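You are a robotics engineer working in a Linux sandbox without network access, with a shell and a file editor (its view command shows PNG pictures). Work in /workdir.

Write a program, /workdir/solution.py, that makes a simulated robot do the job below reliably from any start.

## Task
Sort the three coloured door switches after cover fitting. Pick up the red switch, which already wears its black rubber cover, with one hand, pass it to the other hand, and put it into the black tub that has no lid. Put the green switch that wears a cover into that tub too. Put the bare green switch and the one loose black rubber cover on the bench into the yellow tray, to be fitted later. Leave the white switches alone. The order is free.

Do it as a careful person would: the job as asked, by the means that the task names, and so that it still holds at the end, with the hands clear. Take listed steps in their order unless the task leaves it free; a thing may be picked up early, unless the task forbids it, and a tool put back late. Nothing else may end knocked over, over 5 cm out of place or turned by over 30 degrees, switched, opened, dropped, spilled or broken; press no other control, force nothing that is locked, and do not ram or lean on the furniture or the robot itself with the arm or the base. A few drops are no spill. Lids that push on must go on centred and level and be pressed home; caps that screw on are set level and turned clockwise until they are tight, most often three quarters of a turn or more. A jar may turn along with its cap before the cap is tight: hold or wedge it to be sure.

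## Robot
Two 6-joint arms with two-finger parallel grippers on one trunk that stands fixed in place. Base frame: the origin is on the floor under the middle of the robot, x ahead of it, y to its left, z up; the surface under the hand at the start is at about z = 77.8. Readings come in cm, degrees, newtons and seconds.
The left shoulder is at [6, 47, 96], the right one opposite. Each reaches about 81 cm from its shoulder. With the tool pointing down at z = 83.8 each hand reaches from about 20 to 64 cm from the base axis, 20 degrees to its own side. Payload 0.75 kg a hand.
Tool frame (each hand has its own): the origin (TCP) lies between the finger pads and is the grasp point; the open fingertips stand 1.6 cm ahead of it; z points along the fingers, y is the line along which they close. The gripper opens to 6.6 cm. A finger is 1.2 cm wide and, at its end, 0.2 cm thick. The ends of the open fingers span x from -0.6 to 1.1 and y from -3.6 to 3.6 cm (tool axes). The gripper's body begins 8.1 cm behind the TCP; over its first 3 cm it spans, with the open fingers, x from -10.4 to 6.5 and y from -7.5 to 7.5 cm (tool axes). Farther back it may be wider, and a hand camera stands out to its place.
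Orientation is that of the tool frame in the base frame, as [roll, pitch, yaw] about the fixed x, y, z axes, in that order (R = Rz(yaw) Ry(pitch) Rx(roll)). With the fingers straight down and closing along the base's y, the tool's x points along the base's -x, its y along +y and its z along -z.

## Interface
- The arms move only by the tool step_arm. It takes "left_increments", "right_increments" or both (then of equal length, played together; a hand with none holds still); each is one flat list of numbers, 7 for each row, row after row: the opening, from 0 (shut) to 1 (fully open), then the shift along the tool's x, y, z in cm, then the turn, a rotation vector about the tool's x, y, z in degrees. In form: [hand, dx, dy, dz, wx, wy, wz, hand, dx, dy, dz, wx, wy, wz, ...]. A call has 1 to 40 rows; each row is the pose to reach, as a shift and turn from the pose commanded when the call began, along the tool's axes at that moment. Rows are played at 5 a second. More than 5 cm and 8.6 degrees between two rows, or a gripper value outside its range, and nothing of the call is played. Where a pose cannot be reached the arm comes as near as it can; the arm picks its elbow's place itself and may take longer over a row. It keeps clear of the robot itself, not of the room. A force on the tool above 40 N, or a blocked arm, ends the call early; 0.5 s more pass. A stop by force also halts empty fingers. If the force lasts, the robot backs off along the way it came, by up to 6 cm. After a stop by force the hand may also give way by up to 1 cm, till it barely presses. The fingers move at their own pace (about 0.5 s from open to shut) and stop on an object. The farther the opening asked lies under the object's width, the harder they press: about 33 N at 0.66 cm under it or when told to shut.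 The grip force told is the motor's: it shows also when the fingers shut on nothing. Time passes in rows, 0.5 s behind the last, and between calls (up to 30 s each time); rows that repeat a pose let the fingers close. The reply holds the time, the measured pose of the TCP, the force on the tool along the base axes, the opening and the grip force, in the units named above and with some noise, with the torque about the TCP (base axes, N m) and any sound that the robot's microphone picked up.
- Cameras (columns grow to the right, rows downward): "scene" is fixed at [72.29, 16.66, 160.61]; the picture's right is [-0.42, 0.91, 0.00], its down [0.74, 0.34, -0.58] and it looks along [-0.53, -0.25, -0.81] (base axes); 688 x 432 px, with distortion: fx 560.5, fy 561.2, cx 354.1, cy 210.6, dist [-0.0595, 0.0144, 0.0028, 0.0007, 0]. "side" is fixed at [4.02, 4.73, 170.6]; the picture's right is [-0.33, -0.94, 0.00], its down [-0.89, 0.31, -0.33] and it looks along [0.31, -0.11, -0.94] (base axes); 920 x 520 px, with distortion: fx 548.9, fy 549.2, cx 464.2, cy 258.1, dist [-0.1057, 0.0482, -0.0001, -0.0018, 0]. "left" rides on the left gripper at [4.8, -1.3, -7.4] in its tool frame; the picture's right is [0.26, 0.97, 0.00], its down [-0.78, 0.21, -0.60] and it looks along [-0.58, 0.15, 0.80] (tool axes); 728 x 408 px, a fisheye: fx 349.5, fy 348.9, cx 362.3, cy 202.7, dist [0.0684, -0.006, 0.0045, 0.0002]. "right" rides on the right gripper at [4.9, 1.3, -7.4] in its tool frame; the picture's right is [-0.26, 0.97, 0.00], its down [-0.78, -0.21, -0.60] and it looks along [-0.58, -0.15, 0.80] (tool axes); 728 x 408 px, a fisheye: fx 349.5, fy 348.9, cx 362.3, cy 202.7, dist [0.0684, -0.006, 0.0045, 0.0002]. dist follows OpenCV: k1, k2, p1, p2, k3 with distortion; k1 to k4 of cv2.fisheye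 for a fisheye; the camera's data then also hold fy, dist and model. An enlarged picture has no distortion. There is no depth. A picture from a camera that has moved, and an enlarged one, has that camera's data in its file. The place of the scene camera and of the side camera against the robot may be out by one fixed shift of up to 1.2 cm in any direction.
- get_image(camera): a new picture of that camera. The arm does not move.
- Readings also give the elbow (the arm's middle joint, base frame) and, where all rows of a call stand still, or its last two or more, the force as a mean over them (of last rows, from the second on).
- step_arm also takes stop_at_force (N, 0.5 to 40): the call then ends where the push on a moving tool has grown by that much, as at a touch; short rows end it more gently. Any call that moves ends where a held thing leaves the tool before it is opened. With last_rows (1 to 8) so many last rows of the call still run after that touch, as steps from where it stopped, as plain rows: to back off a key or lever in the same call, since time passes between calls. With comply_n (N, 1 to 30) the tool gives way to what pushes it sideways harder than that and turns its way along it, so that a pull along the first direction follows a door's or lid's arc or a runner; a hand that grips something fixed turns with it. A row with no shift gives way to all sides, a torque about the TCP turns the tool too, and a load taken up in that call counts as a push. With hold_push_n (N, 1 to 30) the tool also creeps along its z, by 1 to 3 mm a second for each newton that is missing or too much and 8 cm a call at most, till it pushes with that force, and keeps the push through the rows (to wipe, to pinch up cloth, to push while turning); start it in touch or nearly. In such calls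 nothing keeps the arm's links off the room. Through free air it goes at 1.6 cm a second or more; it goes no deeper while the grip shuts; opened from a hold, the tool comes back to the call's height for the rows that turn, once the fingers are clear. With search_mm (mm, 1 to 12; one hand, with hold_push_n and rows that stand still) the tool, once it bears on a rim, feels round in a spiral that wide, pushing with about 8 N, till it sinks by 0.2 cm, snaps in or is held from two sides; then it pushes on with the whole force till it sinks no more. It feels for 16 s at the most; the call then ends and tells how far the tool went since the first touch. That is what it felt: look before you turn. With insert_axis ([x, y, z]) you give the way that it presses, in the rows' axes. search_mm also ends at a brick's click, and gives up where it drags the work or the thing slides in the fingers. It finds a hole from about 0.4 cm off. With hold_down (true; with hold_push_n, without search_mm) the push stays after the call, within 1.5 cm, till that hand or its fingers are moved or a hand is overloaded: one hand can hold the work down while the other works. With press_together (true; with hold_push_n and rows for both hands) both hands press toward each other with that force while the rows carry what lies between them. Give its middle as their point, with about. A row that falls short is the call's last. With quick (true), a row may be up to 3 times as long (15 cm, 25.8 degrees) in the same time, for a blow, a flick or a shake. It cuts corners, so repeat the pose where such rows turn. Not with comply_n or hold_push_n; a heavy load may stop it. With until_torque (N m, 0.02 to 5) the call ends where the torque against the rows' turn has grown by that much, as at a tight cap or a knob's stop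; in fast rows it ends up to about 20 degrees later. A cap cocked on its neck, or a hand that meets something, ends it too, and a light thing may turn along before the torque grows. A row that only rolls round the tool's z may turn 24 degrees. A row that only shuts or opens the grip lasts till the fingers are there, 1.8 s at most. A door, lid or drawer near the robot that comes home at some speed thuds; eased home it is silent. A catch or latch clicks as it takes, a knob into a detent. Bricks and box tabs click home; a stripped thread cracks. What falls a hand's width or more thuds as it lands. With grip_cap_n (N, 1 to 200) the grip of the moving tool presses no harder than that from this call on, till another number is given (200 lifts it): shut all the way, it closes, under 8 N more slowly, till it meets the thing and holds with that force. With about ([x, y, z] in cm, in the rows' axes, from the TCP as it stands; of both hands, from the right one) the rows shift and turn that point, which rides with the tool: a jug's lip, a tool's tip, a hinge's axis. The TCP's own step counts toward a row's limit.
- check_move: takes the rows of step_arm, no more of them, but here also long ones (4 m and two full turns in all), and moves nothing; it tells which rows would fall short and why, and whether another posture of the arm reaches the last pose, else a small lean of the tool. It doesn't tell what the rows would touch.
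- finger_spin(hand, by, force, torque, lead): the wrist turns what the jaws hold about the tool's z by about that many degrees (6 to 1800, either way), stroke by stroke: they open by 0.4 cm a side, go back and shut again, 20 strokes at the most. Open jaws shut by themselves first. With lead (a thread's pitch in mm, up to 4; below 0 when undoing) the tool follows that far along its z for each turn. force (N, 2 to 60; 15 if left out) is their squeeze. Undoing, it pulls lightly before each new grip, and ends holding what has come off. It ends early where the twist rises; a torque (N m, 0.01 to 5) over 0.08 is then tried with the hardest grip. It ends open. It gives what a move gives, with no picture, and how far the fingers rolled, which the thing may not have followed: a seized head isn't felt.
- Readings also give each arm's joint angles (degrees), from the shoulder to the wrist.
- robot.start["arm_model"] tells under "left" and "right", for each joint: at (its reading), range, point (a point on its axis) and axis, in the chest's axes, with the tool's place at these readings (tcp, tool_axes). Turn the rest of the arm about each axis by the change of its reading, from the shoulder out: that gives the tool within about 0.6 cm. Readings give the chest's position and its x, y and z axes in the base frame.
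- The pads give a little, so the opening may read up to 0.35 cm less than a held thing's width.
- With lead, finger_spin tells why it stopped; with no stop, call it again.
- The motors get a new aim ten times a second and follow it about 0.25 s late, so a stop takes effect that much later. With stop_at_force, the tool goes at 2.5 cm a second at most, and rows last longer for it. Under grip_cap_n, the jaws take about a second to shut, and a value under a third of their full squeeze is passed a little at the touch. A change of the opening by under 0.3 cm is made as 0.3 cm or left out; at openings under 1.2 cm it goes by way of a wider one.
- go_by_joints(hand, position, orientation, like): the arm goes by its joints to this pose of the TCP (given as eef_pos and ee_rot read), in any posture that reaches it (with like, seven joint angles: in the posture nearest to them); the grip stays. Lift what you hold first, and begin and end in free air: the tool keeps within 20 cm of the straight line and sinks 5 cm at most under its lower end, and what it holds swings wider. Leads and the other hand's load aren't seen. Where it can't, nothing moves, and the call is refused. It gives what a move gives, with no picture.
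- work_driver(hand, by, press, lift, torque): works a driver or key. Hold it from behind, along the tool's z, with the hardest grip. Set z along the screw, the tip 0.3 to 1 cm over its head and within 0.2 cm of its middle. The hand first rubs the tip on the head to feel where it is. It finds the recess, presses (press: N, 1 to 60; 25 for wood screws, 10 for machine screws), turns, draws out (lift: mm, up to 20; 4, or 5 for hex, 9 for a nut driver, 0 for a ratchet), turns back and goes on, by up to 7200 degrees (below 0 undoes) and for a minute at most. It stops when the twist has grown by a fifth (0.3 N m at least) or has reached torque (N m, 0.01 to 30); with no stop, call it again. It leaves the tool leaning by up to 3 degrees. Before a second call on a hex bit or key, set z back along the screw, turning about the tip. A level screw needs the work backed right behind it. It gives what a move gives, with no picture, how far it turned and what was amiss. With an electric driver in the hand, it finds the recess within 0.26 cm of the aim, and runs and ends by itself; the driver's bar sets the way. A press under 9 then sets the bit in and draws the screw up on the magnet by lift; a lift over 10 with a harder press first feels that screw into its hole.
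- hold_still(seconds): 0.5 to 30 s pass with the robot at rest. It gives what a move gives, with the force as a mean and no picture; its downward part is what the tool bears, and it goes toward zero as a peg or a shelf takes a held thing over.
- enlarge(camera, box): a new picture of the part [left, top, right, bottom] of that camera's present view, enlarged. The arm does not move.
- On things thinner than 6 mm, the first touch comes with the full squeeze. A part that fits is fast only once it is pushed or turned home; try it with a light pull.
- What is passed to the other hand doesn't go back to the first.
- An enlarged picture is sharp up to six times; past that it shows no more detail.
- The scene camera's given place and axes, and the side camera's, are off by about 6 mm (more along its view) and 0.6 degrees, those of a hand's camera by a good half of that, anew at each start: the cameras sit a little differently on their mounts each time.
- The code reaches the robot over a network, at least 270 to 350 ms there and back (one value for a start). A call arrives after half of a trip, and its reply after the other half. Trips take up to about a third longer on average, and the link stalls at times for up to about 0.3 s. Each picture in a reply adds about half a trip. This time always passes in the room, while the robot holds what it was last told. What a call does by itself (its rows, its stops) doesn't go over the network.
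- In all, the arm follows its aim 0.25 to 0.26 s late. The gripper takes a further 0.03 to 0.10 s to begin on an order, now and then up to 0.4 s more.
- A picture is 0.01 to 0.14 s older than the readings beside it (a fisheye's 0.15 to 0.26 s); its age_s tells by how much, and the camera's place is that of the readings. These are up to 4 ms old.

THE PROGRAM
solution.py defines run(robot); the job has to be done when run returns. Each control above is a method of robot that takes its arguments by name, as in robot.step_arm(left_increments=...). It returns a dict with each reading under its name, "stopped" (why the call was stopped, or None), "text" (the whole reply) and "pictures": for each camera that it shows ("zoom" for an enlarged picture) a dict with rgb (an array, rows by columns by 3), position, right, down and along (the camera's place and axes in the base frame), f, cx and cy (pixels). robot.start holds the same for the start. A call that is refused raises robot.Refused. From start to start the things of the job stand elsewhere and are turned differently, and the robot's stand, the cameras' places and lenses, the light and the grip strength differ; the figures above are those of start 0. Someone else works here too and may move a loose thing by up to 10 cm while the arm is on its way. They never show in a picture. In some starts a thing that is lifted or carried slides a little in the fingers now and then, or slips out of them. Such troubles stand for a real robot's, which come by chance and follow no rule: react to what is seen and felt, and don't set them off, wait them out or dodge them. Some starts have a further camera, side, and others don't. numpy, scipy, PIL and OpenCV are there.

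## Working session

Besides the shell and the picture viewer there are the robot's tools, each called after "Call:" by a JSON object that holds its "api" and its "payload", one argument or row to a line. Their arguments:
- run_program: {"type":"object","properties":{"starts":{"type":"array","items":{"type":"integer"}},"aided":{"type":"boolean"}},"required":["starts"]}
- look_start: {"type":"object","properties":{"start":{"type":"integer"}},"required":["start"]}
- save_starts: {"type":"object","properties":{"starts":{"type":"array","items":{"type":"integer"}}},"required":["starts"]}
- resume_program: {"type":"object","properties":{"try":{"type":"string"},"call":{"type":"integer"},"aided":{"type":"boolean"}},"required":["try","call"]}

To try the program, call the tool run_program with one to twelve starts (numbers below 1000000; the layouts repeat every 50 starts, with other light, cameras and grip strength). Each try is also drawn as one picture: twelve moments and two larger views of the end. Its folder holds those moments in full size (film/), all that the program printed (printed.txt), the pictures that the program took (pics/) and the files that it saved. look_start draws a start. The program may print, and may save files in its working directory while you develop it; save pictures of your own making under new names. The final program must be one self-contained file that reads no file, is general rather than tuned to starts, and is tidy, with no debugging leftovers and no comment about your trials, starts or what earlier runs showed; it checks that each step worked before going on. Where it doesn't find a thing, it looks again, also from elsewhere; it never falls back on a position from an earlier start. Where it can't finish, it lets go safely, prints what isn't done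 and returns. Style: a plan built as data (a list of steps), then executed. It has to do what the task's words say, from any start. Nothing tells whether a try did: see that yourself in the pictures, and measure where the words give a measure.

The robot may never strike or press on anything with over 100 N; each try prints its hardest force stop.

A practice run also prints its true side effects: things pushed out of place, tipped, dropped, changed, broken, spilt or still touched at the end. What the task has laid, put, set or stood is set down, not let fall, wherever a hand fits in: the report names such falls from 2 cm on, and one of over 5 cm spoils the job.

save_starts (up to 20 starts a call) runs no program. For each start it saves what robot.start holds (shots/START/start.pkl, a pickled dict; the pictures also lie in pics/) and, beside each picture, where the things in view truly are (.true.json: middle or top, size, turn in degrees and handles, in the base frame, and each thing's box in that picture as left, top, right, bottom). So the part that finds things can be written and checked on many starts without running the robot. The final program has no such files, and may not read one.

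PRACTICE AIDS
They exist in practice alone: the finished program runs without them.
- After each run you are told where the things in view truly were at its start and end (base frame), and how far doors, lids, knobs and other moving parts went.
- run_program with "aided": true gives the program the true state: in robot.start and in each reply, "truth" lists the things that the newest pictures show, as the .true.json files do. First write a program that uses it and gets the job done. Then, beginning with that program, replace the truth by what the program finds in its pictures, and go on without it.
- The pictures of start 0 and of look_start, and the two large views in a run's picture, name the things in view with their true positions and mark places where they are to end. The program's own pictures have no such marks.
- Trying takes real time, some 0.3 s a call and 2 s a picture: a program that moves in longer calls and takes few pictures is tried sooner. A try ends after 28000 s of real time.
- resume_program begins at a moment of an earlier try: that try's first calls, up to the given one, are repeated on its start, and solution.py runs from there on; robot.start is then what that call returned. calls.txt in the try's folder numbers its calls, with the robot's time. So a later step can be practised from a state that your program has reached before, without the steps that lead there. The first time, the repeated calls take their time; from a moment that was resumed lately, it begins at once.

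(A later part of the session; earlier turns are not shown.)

View /workdir/view/a.png

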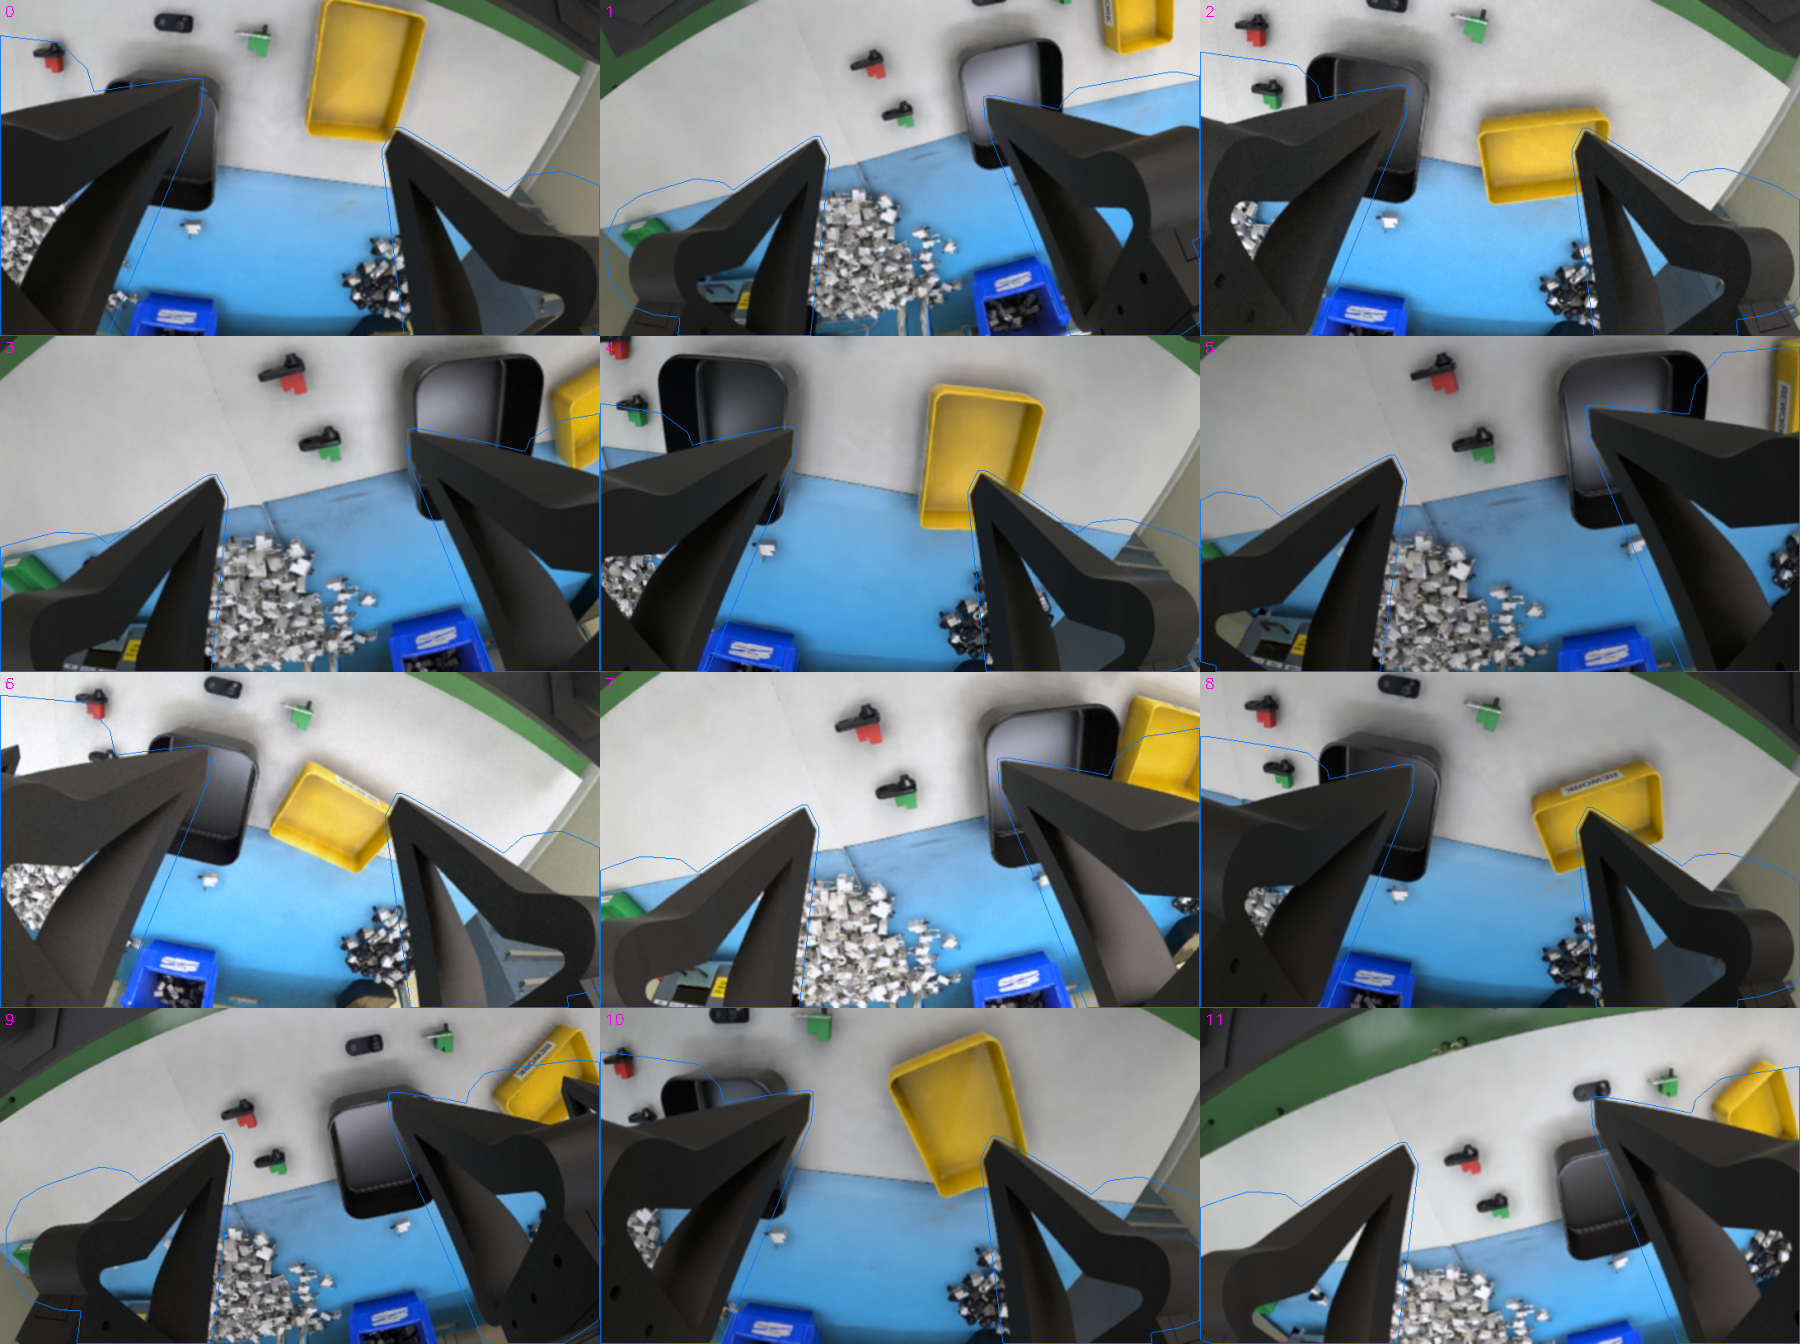

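```bash
cd /workdir && ls && ls src dev runs && cat src/a_geometry.py
```

```text
dev
pics
runs
shots
solution.py
src
start0
view
dev:
base.py
fitdims.py
fitfinger.py
lag.py
lib.py
mont.py
summ.py
t1.py

runs:
003_start0
004_start0
004_start7
005_start0

src:
a_geometry.py
b_vision.py
"""Sort the three coloured door switches and the loose rubber cover.

The job is a list of steps (build_plan) that Job.execute works through. Things are found by their
colour and then measured by fitting their outline in the hand cameras, so every grasp is aimed
relative to the fingers and not by the arm's readings alone. Units are cm and degrees; a pose is a
4 x 4 matrix, in the base frame unless its name says otherwise.
"""
import copy
import itertools
from collections import Counter, namedtuple

import cv2
import numpy as np
from numpy.linalg import inv, norm
from scipy.ndimage import map_coordinates
from scipy.spatial import ConvexHull
from scipy.spatial.transform import Rotation

BENCH_Z = 77.8
WORK_AREA = ((22.0, 64.0), (-46.0, 50.0))  # x and y limits within which things are sought
X, Y, Z = np.eye(3)
FINGERS_DOWN = np.diag([-1.0, 1.0, -1.0])


class Failed(Exception):
    """A step did not work; the message says what was seen or felt."""


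# ---------------------------------------------------------------- geometry

def pose(axes=np.eye(3), origin=(0, 0, 0)):
    result = np.eye(4)
    result[:3, :3], result[:3, 3] = axes, origin
    return result


def unit(vector):
    return np.asarray(vector, float) / norm(vector)


def turn(rotation_vector):
    return Rotation.from_rotvec(rotation_vector, degrees=True).as_matrix()


def turn_between(start, end):
    """Rotation vector that takes the orientation of one pose to that of another."""
    return Rotation.from_matrix(end[:3, :3] @ start[:3, :3].T).as_rotvec(degrees=True)


def align(start, end):
    """Smallest rotation that takes one direction to another."""
    return Rotation.align_vectors([unit(end)], [unit(start)])[0].as_matrix()


def angle(first, second):
    return np.degrees(np.arccos(np.clip(unit(first) @ unit(second), -1, 1)))


def place(where, points):
    return np.asarray(points, float) @ where[:3, :3].T + where[:3, 3]


def shifted(where, shift):
    return pose(where[:3, :3], where[:3, 3] + shift)


def backed_off(tool, distance):
    return shifted(tool, -distance * tool[:3, 2])


def ramp(values, zero, one):
    return np.clip((values - zero) / (one - zero), 0, 1)


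def in_work_area(point):
    return all(low <= value <= high for value, (low, high) in zip(point, WORK_AREA))


# ---------------------------------------------------------------- shapes

def box(xs, ys, zs):
    return np.array(list(itertools.product(xs, ys, zs)), float)


def arc(centre, radius, start, end, count):
    angles = np.radians(np.linspace(start, end, count))
    return np.array(centre) + radius * np.column_stack([np.cos(angles), np.sin(angles)])


def rounded_rectangle(length, width, radius):
    x, y = length / 2 - radius, width / 2 - radius
    corners = [(x, y), (-x, y), (-x, -y), (x, -y)]
    return np.vstack([arc(c, radius, 90 * i, 90 * i + 90, 5) for i, c in enumerate(corners)])


def stack(axis, *layers):
    """Corners of a convex solid, from (flat outline, height along the axis) layers."""
    return np.vstack([np.insert(flat, axis, height, axis=1) for flat, height in layers])


def along_loop(corners, spacing):
    """Evenly spaced points round a closed polygon."""
    loop = np.vstack([corners, corners[:1]])
    run = np.r_[0, np.cumsum(norm(np.diff(loop, axis=0), axis=1))]
    marks = np.arange(min(spacing, run[-1]) / 2, run[-1], spacing)
    return np.column_stack([np.interp(marks, run, column) for column in loop.T])


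def along_edges(corners, spacing):
    """Points on the edges of a convex solid."""
    return np.vstack([corners] + [along_loop(corners[face], spacing)
                                  for face in ConvexHull(corners).simplices])


Grip = namedtuple("Grip", "name point axis width")


class Shape:
    """Convex pieces of named materials, the ways the thing can lie, and where it can be gripped.

    Switches and covers have x along the tab toward the plunger and y out along the plunger.
    """

    def __init__(self, pieces, colour, downs=(), grips=()):
        self.pieces, self.colour, self.downs, self.grips = pieces, colour, downs, grips
        self.corners = np.vstack([corners for _, corners in pieces])
        self.centre = (self.corners.min(0) + self.corners.max(0)) / 2
        self.size = norm(np.ptp(self.corners, axis=0))
        surface = np.vstack([along_edges(corners, 0.3) for _, corners in pieces])
        self.surface = surface[np.unique(np.round(surface / 0.25), axis=0, return_index=True)[1]]

    def lying(self, down, yaw, spot, floor):
        """Pose of the thing at rest on a floor, its middle over the spot."""
        axes = turn(Z * yaw) @ align(down, -Z)
        x, y, _ = np.asarray(spot) - axes @ self.centre
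        return pose(axes, (x, y, floor - (self.corners @ axes[2]).min()))


def plunger_ring(radius, height):
    return arc((1.4, 0), radius, 0, 337.5, 16), height


def switch_body(colour, top):
    return [(colour, box((0.83, 2.09), (-2.38, top), (-0.68, 0.68))),
            (colour, box((0.52, 0.83), (-1.49, top), (-0.67, 0.67))),
            (colour, box((-0.3, 0.52), (-1.77, top), (-0.59, 0.59)))]


def cover_pieces():
    flat = np.vstack([arc((-1.39, 0), 1.11, 90, 270, 11), arc((2.08, -0.69), 0.42, -90, 0, 4),
                      arc((2.08, 0.69), 0.42, 0, 90, 4)])
    waist = plunger_ring(0.54, 1.53)
    return [("black", stack(1, (flat, 0), (flat, 0.69))),
            ("black", stack(1, plunger_ring(0.69, 0.69), plunger_ring(1.1, 0.98), waist)),
            ("black", stack(1, waist, plunger_ring(0.48, 1.97)))]


BODY_GRIPS = (Grip("body", (0.9, -1.15, 0), X, 2.4), Grip("body", (1.3, -1.2, 0), Z, 1.35))
TAB_GRIPS = (Grip("tab", (-1.55, 0.35, 0), Y, 0.7), Grip("tab", (-1.3, 0.35, 0), Z, 2.2))
SWITCH_DOWNS = (Z, -Z, (-0.53, -0.85, 0), (-0.35, 0.94, 0), (1, -0.12, 0))


def covered_switch(colour):
    return Shape(switch_body(colour, 0) + cover_pieces(), colour, SWITCH_DOWNS,
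                 BODY_GRIPS + TAB_GRIPS)


def bare_switch(colour):
    plate = np.vstack([arc((-1.4, 0), 0.85, 90, 270, 9), [(2.25, -0.85), (2.25, 0.85)]])
    pieces = switch_body(colour, 0.13) + [
        ("metal", stack(1, (plate, 0.13), (plate, 0.3))),
        (colour, box((0.03, 2.12), (0.3, 0.41), (-0.71, 0.71))),
        ("black", stack(1, plunger_ring(0.27, 0.41), plunger_ring(0.27, 1.57)))]
    return Shape(pieces, colour, SWITCH_DOWNS, BODY_GRIPS)


def loose_cover():
    grips = (Grip("middle", (0, 0.35, 0), Z, 2.2), Grip("tab", (-1.0, 0.35, 0), Y, 0.7),
             Grip("ends", (0, 0.35, 0), X, 5.0))
    return Shape(cover_pieces(), "black", (-Y, (-0.35, 0.94, 0), Z, -Z), grips)


class Container(Shape):
    """An open box with rounded corners; its origin is the middle of its underside."""

    def __init__(self, colour, length, width, height, radius, taper, floor):
        self.half, self.height, self.floor = np.array([length, width]) / 2, height, floor
        self.rim = rounded_rectangle(length, width, radius)
        self.base = rounded_rectangle(length - 2 * taper, width - 2 * taper, radius)
        super().__init__([(colour, stack(2, (self.base, 0), (self.rim, height)))], colour)
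        self.surface = stack(2, *[(along_loop(self.base + (self.rim - self.base) * share, 0.6),
                                   share * height) for share in np.linspace(0, 1, 7)])

    def depth_inside(self, where, points):
        """How far points lie inside the rim, seen from above; negative outside."""
        return (self.half - np.abs(place(inv(where), points)[..., :2])).min(-1)


PARTS = {"red switch": covered_switch("red"), "covered green switch": covered_switch("green"),
         "bare green switch": bare_switch("green"), "loose cover": loose_cover()}
CONTAINERS = {"tub": Container("black", 18.9, 14.5, 6.4, 3.0, 0.6, 0.4),
              "tray": Container("yellow", 17.0, 12.0, 4.5, 1.5, 0.3, 0.3)}
SHAPES = {**PARTS, **CONTAINERS}

FULL_OPENING = 6.6
FINGERTIP = np.array([0.42, 0.0, 1.55])  # middle of the fingers' ends, in the tool frame
BLADE = np.array([(-0.07, 0, 1.49), (0.9, 0.02, 1.53), (-0.07, 0.19, 1.49), (0.9, 0.19, 1.53),
                  (-3.16, 0.85, -7), (1.9, 0.5, -3.3), (1.85, 2.31, -3.3), (0, 2.8, -7)])
SHOULDER = stack(1, *[(arc((2.1, -4.7), 1.5, 0, 330, 12), y) for y in (0.5, 2.7)])
PALM = box((-10.4, 6.5), (-7.5, 7.5), (-20, -8.1))


def both_fingers(corners, opening):
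    return [(corners + Y * opening / 2) * (1, side, 1) for side in (-1, 1)]


def finger_pieces(opening):
    return both_fingers(BLADE, opening) + both_fingers(SHOULDER, opening)


class Gripper:
    """The space that a hand takes up at one opening, in its tool frame."""

    def __init__(self, opening):
        self.pieces = finger_pieces(opening) + [PALM]
        self.corners = np.vstack(self.pieces)
        self.faces = [np.unique(ConvexHull(p).equations.round(4), axis=0) for p in self.pieces]

    def gap(self, tool, points):
        """Distance from the hand to the nearest of the points (never more than the true one)."""
        local = place(inv(tool), points)
        return min((local @ f[:, :3].T + f[:, 3]).max(1).min(initial=99) for f in self.faces)

    def surface(self):
        return np.vstack([along_edges(piece, 0.8) for piece in self.pieces])
```

```bash
cd /workdir && cat src/b_vision.py
```

```text
# ---------------------------------------------------------------- pictures

def camera_pose(picture):
    axes = np.column_stack([picture["right"], picture["down"], picture["along"]])
    return pose(Rotation.from_matrix(axes).as_matrix(), picture["position"])


def white_balance(picture):
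    """Channel gains that make the bright, nearly grey surfaces of a picture grey."""
    pixels = picture["rgb"].reshape(-1, 3).astype(float)
    top = pixels.max(1)
    grey = pixels[(np.ptp(pixels, axis=1) < 0.22 * top) & (top > np.median(top)) & (top < 250)]
    white = np.median(grey, axis=0) if len(grey) > 500 else np.ones(3)
    return white.mean() / white


class View:
    """A picture with its camera; `hidden` marks the pixels that the robot itself covers."""

    def __init__(self, picture, gains, mount_error=np.eye(4)):
        self.pose = camera_pose(picture) @ mount_error
        self.focal = np.array([picture["f"], picture.get("fy", picture["f"])], float)
        self.middle = np.array([picture["cx"], picture["cy"]], float)
        self.fisheye = picture.get("model") == "fisheye"
        self.dist = np.array(picture.get("dist", np.zeros(5)), float)
        self.rgb = cv2.GaussianBlur((picture["rgb"] * gains).astype(np.float32), (0, 0), 0.8)
        self.level = max(np.percentile(self.rgb.max(2), 85), 60)
        self.hidden = np.zeros(self.rgb.shape[:2], np.uint8)
        self.maps = {}

    def shrunk(self, factor):
        small = copy.copy(self)
        small.rgb = cv2.resize(self.rgb, None, fx=factor, fy=factor, interpolation=cv2.INTER_AREA)
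        small.hidden = cv2.resize(self.hidden, small.rgb.shape[1::-1],
                                  interpolation=cv2.INTER_NEAREST)
        small.focal, small.middle = self.focal * factor, (self.middle + 0.5) * factor - 0.5
        small.maps = {}
        return small

    def local(self, points):
        return (np.asarray(points, float) - self.pose[:3, 3]) @ self.pose[:3, :3]

    def project(self, points):
        x, y, z = np.moveaxis(self.local(points), -1, 0)
        k = self.dist
        if self.fisheye:
            radius = np.hypot(x, y) + 1e-9
            off = np.arctan2(radius, z)
            gain = off * np.polyval([k[3], k[2], k[1], k[0], 1], np.minimum(off, 1.5) ** 2) / radius
            x, y = x * gain, y * gain
        else:
            x, y = x / np.maximum(z, 0.3), y / np.maximum(z, 0.3)
            square = np.minimum(x * x + y * y, 1.5)
            gain = np.polyval([k[4], k[1], k[0], 1], square)
            x, y = (x * gain + 2 * k[2] * x * y + k[3] * (square + 2 * x * x),
                    y * gain + 2 * k[3] * x * y + k[2] * (square + 2 * y * y))
        return np.stack([x, y], -1) * self.focal + self.middle

    def ray(self, pixel):
        undistort = cv2.fisheye.undistortPoints if self.fisheye else cv2.undistortPoints
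        flat = undistort(((pixel - self.middle) / self.focal).reshape(1, 1, 2), np.eye(3), self.dist)
        return self.pose[:3, :3] @ unit(np.r_[flat.ravel(), 1])

    def at_height(self, pixel, height):
        ray, eye = self.ray(pixel), self.pose[:3, 3]
        return eye + ray * (height - eye[2]) / min(ray[2], -1e-3)

    def scale(self, point):
        """Pixels per cm at a point."""
        local = self.local(point)
        return self.focal[0] / (norm(local) if self.fisheye else max(local[2], 1))

    def sample(self, image, pixels, outside=0):
        return map_coordinates(image, [pixels[..., 1], pixels[..., 0]], cval=outside,
                               order=0 if image.dtype == np.uint8 else 1)

    def hide(self, solids):
        for points in solids:
            points = points[self.local(points)[:, 2] > 0.3]
            if len(points) > 2:
                hull = cv2.convexHull(np.round(self.project(points)).astype(np.int32))
                cv2.fillConvexPoly(self.hidden, hull, 1)
        self.hidden = cv2.dilate(self.hidden, np.ones((7, 7), np.uint8))

    def contrast(self, material):
        """A picture that steps up where the material begins."""
        if material not in self.maps:
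            r, g, b = np.moveaxis(self.rgb / self.level, -1, 0)
            self.maps[material] = {
                "red": lambda: r - np.maximum(g, b), "green": lambda: g - np.maximum(r, b),
                "yellow": lambda: np.minimum(r, g) - b,
                "black": lambda: -np.maximum(np.maximum(r, g), b)}[material]()
        return self.maps[material]

    def likeness(self, material):
        """How much each pixel looks like the material, from 0 to 1."""
        key = material, "likeness"
        if key not in self.maps:
            bright = -self.contrast("black")
            purity = self.contrast(material) / (bright + 0.08)
            if material == "black":
                tint = np.ptp(self.rgb, axis=2) / self.level
                self.maps[key] = ramp(bright, 0.65, 0.4) * ramp(tint, 0.2, 0.1)
            elif material == "red":
                self.maps[key] = ramp(purity, 0.15, 0.3) * (1 - self.likeness("yellow"))
            else:
                self.maps[key] = ramp(purity, 0.1, 0.25)
        return self.maps[key]

    def votes(self, material):
        """+1 where the material is seen, -1 where something else is, 0 where nothing can be."""
        likeness = self.likeness(material)
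        seen = (self.hidden == 0) | ((likeness > 0.5) & (material != "black"))
        return ((2 * likeness - 1) * seen).astype(np.float32)


# ---------------------------------------------------------------- fitting outlines

LABELS = {"black": 1, "metal": 2, "red": 3, "green": 3, "yellow": 3}
BLACK, METAL, COLOURED = 1, 2, 3
Border = namedtuple("Border", "points pixels normals cues")
Fit = namedtuple("Fit", "pose score seen")


def draw(pieces, where, view):
    """Paint the pieces' labels as the view would show them; also give each piece's outline."""
    labels = np.zeros_like(view.hidden)
    eye = place(inv(where), view.pose[:3, 3])[1]
    spacing = 4 / view.scale(where[:3, 3])
    loops = []
    for material, corners in sorted(pieces, key=lambda p: -np.abs(p[1][:, 1] - eye).min()):
        local = view.local(place(where, corners))
        flat = (local[:, :2] / np.maximum(local[:, 2:], 0.3)).astype(np.float32)
        hull = corners[cv2.convexHull(flat, returnPoints=False)[:, 0]]
        loop = along_loop(hull, spacing)
        polygon = view.project(place(where, loop if view.fisheye and len(loop) > 40 else hull))
        cv2.fillPoly(labels, [np.round(polygon * 16).astype(np.int32)], LABELS[material], shift=4)
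        loops.append((LABELS[material], loop))
    return labels, loops


def border(shape, where, view):
    """Points where an edge should show. Cues: 0 colour ends, 1 colour begins, 2 black ends."""
    labels, loops = draw(shape.pieces, where, view)
    found = []
    for label, points in loops:
        pixels = view.project(place(where, points))
        step = np.roll(pixels, -1, 0) - np.roll(pixels, 1, 0)
        normals = step[:, ::-1] * (1, -1) / (norm(step, axis=1, keepdims=True) + 1e-9)
        inner = view.sample(labels, pixels - 2 * normals)
        outer = view.sample(labels, pixels + 2.5 * normals, outside=label)
        cues = np.where(label == COLOURED, 0, np.where(outer == COLOURED, 1, 2))
        keep = (inner == label) & (outer != label) & ((cues < 2) | (inner + outer == BLACK))
        found.append([a[keep] for a in (points, pixels, normals, cues)])
    return Border(*map(np.concatenate, zip(*found))), labels


def find_edges(edge, colour, view, reach):
    """Offset along the normal to the best edge within reach (pixels), and that edge's strength."""
    offsets = np.arange(-np.ceil(reach) - 2, np.ceil(reach) + 3)
    lines = edge.pixels[:, None] + edge.normals[:, None] * offsets[:, None]
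    profile = view.sample(view.contrast(colour), lines, np.nan)
    profile[edge.cues == 1] *= -1
    profile[edge.cues == 2] = view.sample(view.contrast("black"), lines[edge.cues == 2], np.nan)
    profile[view.sample(view.hidden, lines) > 0] = np.nan
    drop, offsets = np.nan_to_num(profile[:, :-2] - profile[:, 2:]), offsets[1:-1]
    best = 1 + np.argmax((drop * np.exp(-0.7 * (offsets / reach) ** 2))[:, 1:-1], axis=1)
    before, peak, after = (drop[np.arange(len(best)), best + i] for i in (-1, 0, 1))
    fine = np.clip(0.5 * (before - after) / np.minimum(before - 2 * peak + after, -1e-6), -1, 1)
    in_sight = view.sample(view.hidden, edge.pixels, outside=1) == 0
    return offsets[best] + fine, ramp(peak, 0.02, 0.12) * in_sight


def nudged(where, pivot, step):
    """The pose turned by step[:3] about one of its own points and shifted by step[3:]."""
    point = place(where, pivot)
    return pose(turn(step[:3]), point + step[3:]) @ shifted(where, -point)


def edge_equations(edge, colour, where, pivot, view, reach):
    """Weighted linear equations for the nudge that lays a border on the picture's edges."""
    offsets, strength = find_edges(edge, colour, view, reach)
    moved = [view.project(place(nudged(where, pivot, step), edge.points)) for step in np.eye(6) / 100]
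    slopes = np.stack([((m - edge.pixels) * edge.normals).sum(1) * 100 for m in moved], axis=1)
    weights = strength / np.sqrt(1 + (3 * offsets / reach) ** 2) / max(reach / 3, 1)
    return slopes * weights[:, None], offsets * weights


def solve_nudge(equations, where, expected, pivot, doubt):
    """Least squares over the edges and over the expected pose, whose spread is `doubt`."""
    pull = np.r_[turn_between(where, expected), place(expected, pivot) - place(where, pivot)]
    rows = np.vstack([slopes for slopes, _ in equations] + [np.diag(3 / np.array(doubt))])
    wants = np.concatenate([offsets for _, offsets in equations] + [3 * pull / doubt])
    return nudged(where, pivot, np.linalg.lstsq(rows, wants, rcond=None)[0])


def refine(shape, expected, view, doubt, reach=0.35):
    where, scale = expected, view.scale(place(expected, shape.centre))
    for share in (1, 1, 0.8, 0.6, 0.5, 0.4, 0.3, 0.25, 0.2, 0.2):
        edge, _ = border(shape, where, view)
        if len(edge.points) < 12:
            break
        equations = edge_equations(edge, shape.colour, where, shape.centre, view,
                                   max(reach * share * scale, 2.5))
        where = solve_nudge([equations], where, expected, shape.centre, doubt)
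    return rate(shape, where, view)


def rate(shape, where, view):
    """Score from 0 to 1 for how well the picture bears a pose out, and the share that is seen."""
    edge, labels = border(shape, where, view)
    scale = view.scale(place(where, shape.centre))
    slack = max(0.01 * shape.size * scale, 1.5)
    beyond = edge.pixels + edge.normals * 2 * slack
    black = view.likeness("black")
    on_black = np.minimum(*(view.sample(black, p) for p in (beyond, 2 * edge.pixels - beyond))) > 0.8
    offsets, strength = find_edges(edge, shape.colour, view, 2.5 * slack)
    sharp = (np.abs(offsets) < slack) & (strength > 0.3)
    in_sight = np.maximum(*(view.sample(view.hidden, p, 1) for p in (edge.pixels, beyond))) == 0
    telling = in_sight & (sharp | ~(on_black & (edge.cues == 2)))
    if telling.sum() < 12:
        return Fit(where, 0.0, 0.0)
    score, visible = sharp[telling].mean(), view.hidden == 0
    if shape.colour != "black":
        near = cv2.dilate(labels, np.ones((int(scale * 1.5) + 1,) * 2, np.uint8)) > 0
        drawn, shown = labels[near & visible] == COLOURED, view.likeness(shape.colour)[near & visible]
        score *= np.minimum(drawn, shown).sum() / max(np.maximum(drawn, shown).sum(), 1)
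    if not isinstance(shape, Container):
        wrong = (1 - black)[(labels == BLACK) & visible].sum() + black[(labels == METAL) & visible].sum()
        score *= 1 - wrong / max(((labels > 0) & visible).sum(), 1)
    length = sum(len(loop) for _, loop in draw(shape.pieces, where, view)[1])
    return Fit(where, score, telling.sum() / (length if len(shape.pieces) == 1 else len(telling)))


def slide_to_match(shape, where, view, reach):
    """Shift a pose across the line of sight to where its painted areas agree best."""
    centre = place(where, shape.centre)
    scale, pixel = view.scale(centre), view.project(centre)
    labels, _ = draw(shape.pieces, where, view)
    size, play = 2 * int(0.7 * shape.size * scale) + 1, int(reach * scale)
    x, y = np.round(pixel).astype(int)

    def window(image, side):
        shift = np.float32([[1, 0, side // 2 - x], [0, 1, side // 2 - y]])
        return cv2.warpAffine(image, shift, (side, side), flags=cv2.INTER_NEAREST)

    labels = window(labels, size)
    halo = cv2.dilate(labels, np.ones((7, 7), np.uint8)) > 0
    stencils = {"black": (labels == BLACK) - 0.7 * (halo & (labels == 0))}
    if shape.colour != "black":
        stencils[shape.colour] = 2.0 * (labels == COLOURED) - (halo & (labels != COLOURED))
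    agreement = 0
    for material, stencil in stencils.items():
        likeness = window(view.votes(material), size + 2 * play)
        inside, outside = np.maximum(stencil, 0), np.minimum(stencil, 0)
        agreement += cv2.matchTemplate(likeness, inside.astype(np.float32), cv2.TM_CCORR)
        agreement += cv2.matchTemplate(np.maximum(likeness, 0), outside.astype(np.float32), cv2.TM_CCORR)
    _, best, _, corner = cv2.minMaxLoc(agreement)
    eye = view.pose[:3, 3]
    moved = eye + view.ray(pixel + corner - play) * norm(centre - eye)
    return best, shifted(where, moved - centre)


def coarse(view, point):
    return view.shrunk(min(1.0, 13 / view.scale(point)))


def measure_lying(shape, spot, floor, view):
    """Best fit of a part that lies near a spot, whichever way it is turned."""
    small = coarse(view, spot)
    guesses = [slide_to_match(shape, shape.lying(down, yaw, spot, floor), small, 2.0)
               for down in shape.downs for yaw in range(0, 360, 15)]
    tried = []
    for _, guess in sorted(guesses, key=lambda g: -g[0]):
        if len(tried) < 5 and all(norm(turn_between(guess, other)) > 35 for other in tried):
            tried.append(guess)
    fits = [refine(shape, guess, view, (4, 4, 10, 2, 2, 1)) for guess in tried]
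    best = max(fits, key=lambda fit: fit.score)
    return max(best, refine(shape, best.pose, view, (4, 4, 10, 2, 2, 1)), key=lambda fit: fit.score)


def measure_again(shape, expected, view, reach=1.5):
    """Fit a part whose pose is roughly known."""
    _, guess = slide_to_match(shape, expected, coarse(view, expected[:3, 3]), reach)
    fits = [refine(shape, start, view, (4, 4, 4, 0.7, 0.7, 0.7)) for start in (expected, guess)]
    return max(fits, key=lambda fit: fit.score)


def spots_of(colour, view):
    """Places on the bench where a patch of a part's size shows, with the black area beside it."""
    black = view.likeness("black") * (view.hidden == 0)
    mask = (black > 0.5) if colour == "black" else (view.likeness(colour) > 0.5)
    count, patches, stats, middles = cv2.connectedComponentsWithStats(mask.astype(np.uint8))
    coloured = np.maximum(view.likeness("red"), view.likeness("green"))
    found = []
    for i in range(1, count):
        spot = view.at_height(middles[i], BENCH_Z + 1)
        scale = view.scale(spot)
        area, extent = stats[i, 4] / scale ** 2, stats[i, 2:4].max() / scale
        least, most, longest = (3.5, 17, 7.5) if colour == "black" else (1.2, 11, 5.5)
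        if not (in_work_area(spot) and least < area < most and extent < longest):
            continue
        distance = cv2.distanceTransform((patches != i).astype(np.uint8), cv2.DIST_L2, 3) / scale
        around = (distance > 0) & (distance < 1.5)
        if colour != "black" or coloured[around].sum() / scale ** 2 < 0.5:
            found.append((spot, black[around].sum() / scale ** 2))
    return found


def measure_container(shape, view, doubt):
    """Search the whole work area for a container, then fit its outline."""
    (x0, x1), (y0, y1) = WORK_AREA
    cell, margin = 0.5, 14
    xs, ys = np.arange(x0 - margin, x1 + margin, cell), np.arange(y0 - margin, y1 + margin, cell)
    grid = np.stack(np.meshgrid(xs, ys, [BENCH_Z], indexing="ij"), -1)[:, :, 0]
    votes = view.votes(shape.colour)
    low, high = (view.sample(votes, view.project(grid + Z * z)) for z in (0, shape.height))
    offsets = np.mgrid[-margin:margin + cell:cell, -margin:margin + cell:cell].transpose(1, 2, 0)
    allowed = (grid[..., 0] > x0 + 6) & (grid[..., 0] < x1) & (grid[..., 1] > y0) & (grid[..., 1] < y1)
    guesses = []
    for yaw in range(0, 180, 10):
        depth = (shape.half - np.abs(offsets @ turn(Z * yaw)[:2, :2])).min(-1)
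        lip, base, ring = ((depth > a) & (depth < b) for a, b in ((0.2, 2), (0.8, 3), (-2.5, -0.5)))
        agreement = (cv2.filter2D(high, -1, lip / lip.sum() - ring / ring.sum())
                     + cv2.filter2D(low, -1, base / base.sum())) * allowed
        best = np.unravel_index(agreement.argmax(), agreement.shape)
        guesses.append((agreement[best], pose(turn(Z * yaw), grid[best])))
    guesses.sort(key=lambda g: -g[0])
    fits = [refine(shape, guess, view, doubt, reach=2.0) for _, guess in guesses[:3]]
    return max(fits, key=lambda fit: fit.score * np.sqrt(fit.seen))


def calibrate_on_fingers(sights):
    """Where the fingers really are for a hand camera, from (view in the tool frame, opening) pairs.

    Gives that pose and the share of the fingers' edges which bear it out.
    """
    where, eye = np.eye(4), sights[0][0].pose[:3, 3]
    for reach in (50, 40, 30, 25, 20, 15, 12, 10, 8, 6, 4, 4):
        equations, sharp = [], []
        for view, opening in sights:
            blades = Shape([("black", blade) for blade in both_fingers(BLADE, opening)], "black")
            edge, _ = border(blades, where, view)
            x, _, z = edge.points.T
            modelled = (z > -2.2) | ((z > -5.5) & (x < 0.3 * z))
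            edge = Border(*(a[modelled] for a in edge))
            equations.append(edge_equations(edge, "black", where, eye, view, reach))
            offsets, strength = find_edges(edge, "black", view, reach)
            sharp.append((np.abs(offsets) < 1.5) & (strength > 0.3))
        where = solve_nudge(equations, where, np.eye(4), eye, (0.5, 0.5, 0.5, 1, 1, 1))
    return where, np.concatenate(sharp).mean()
```

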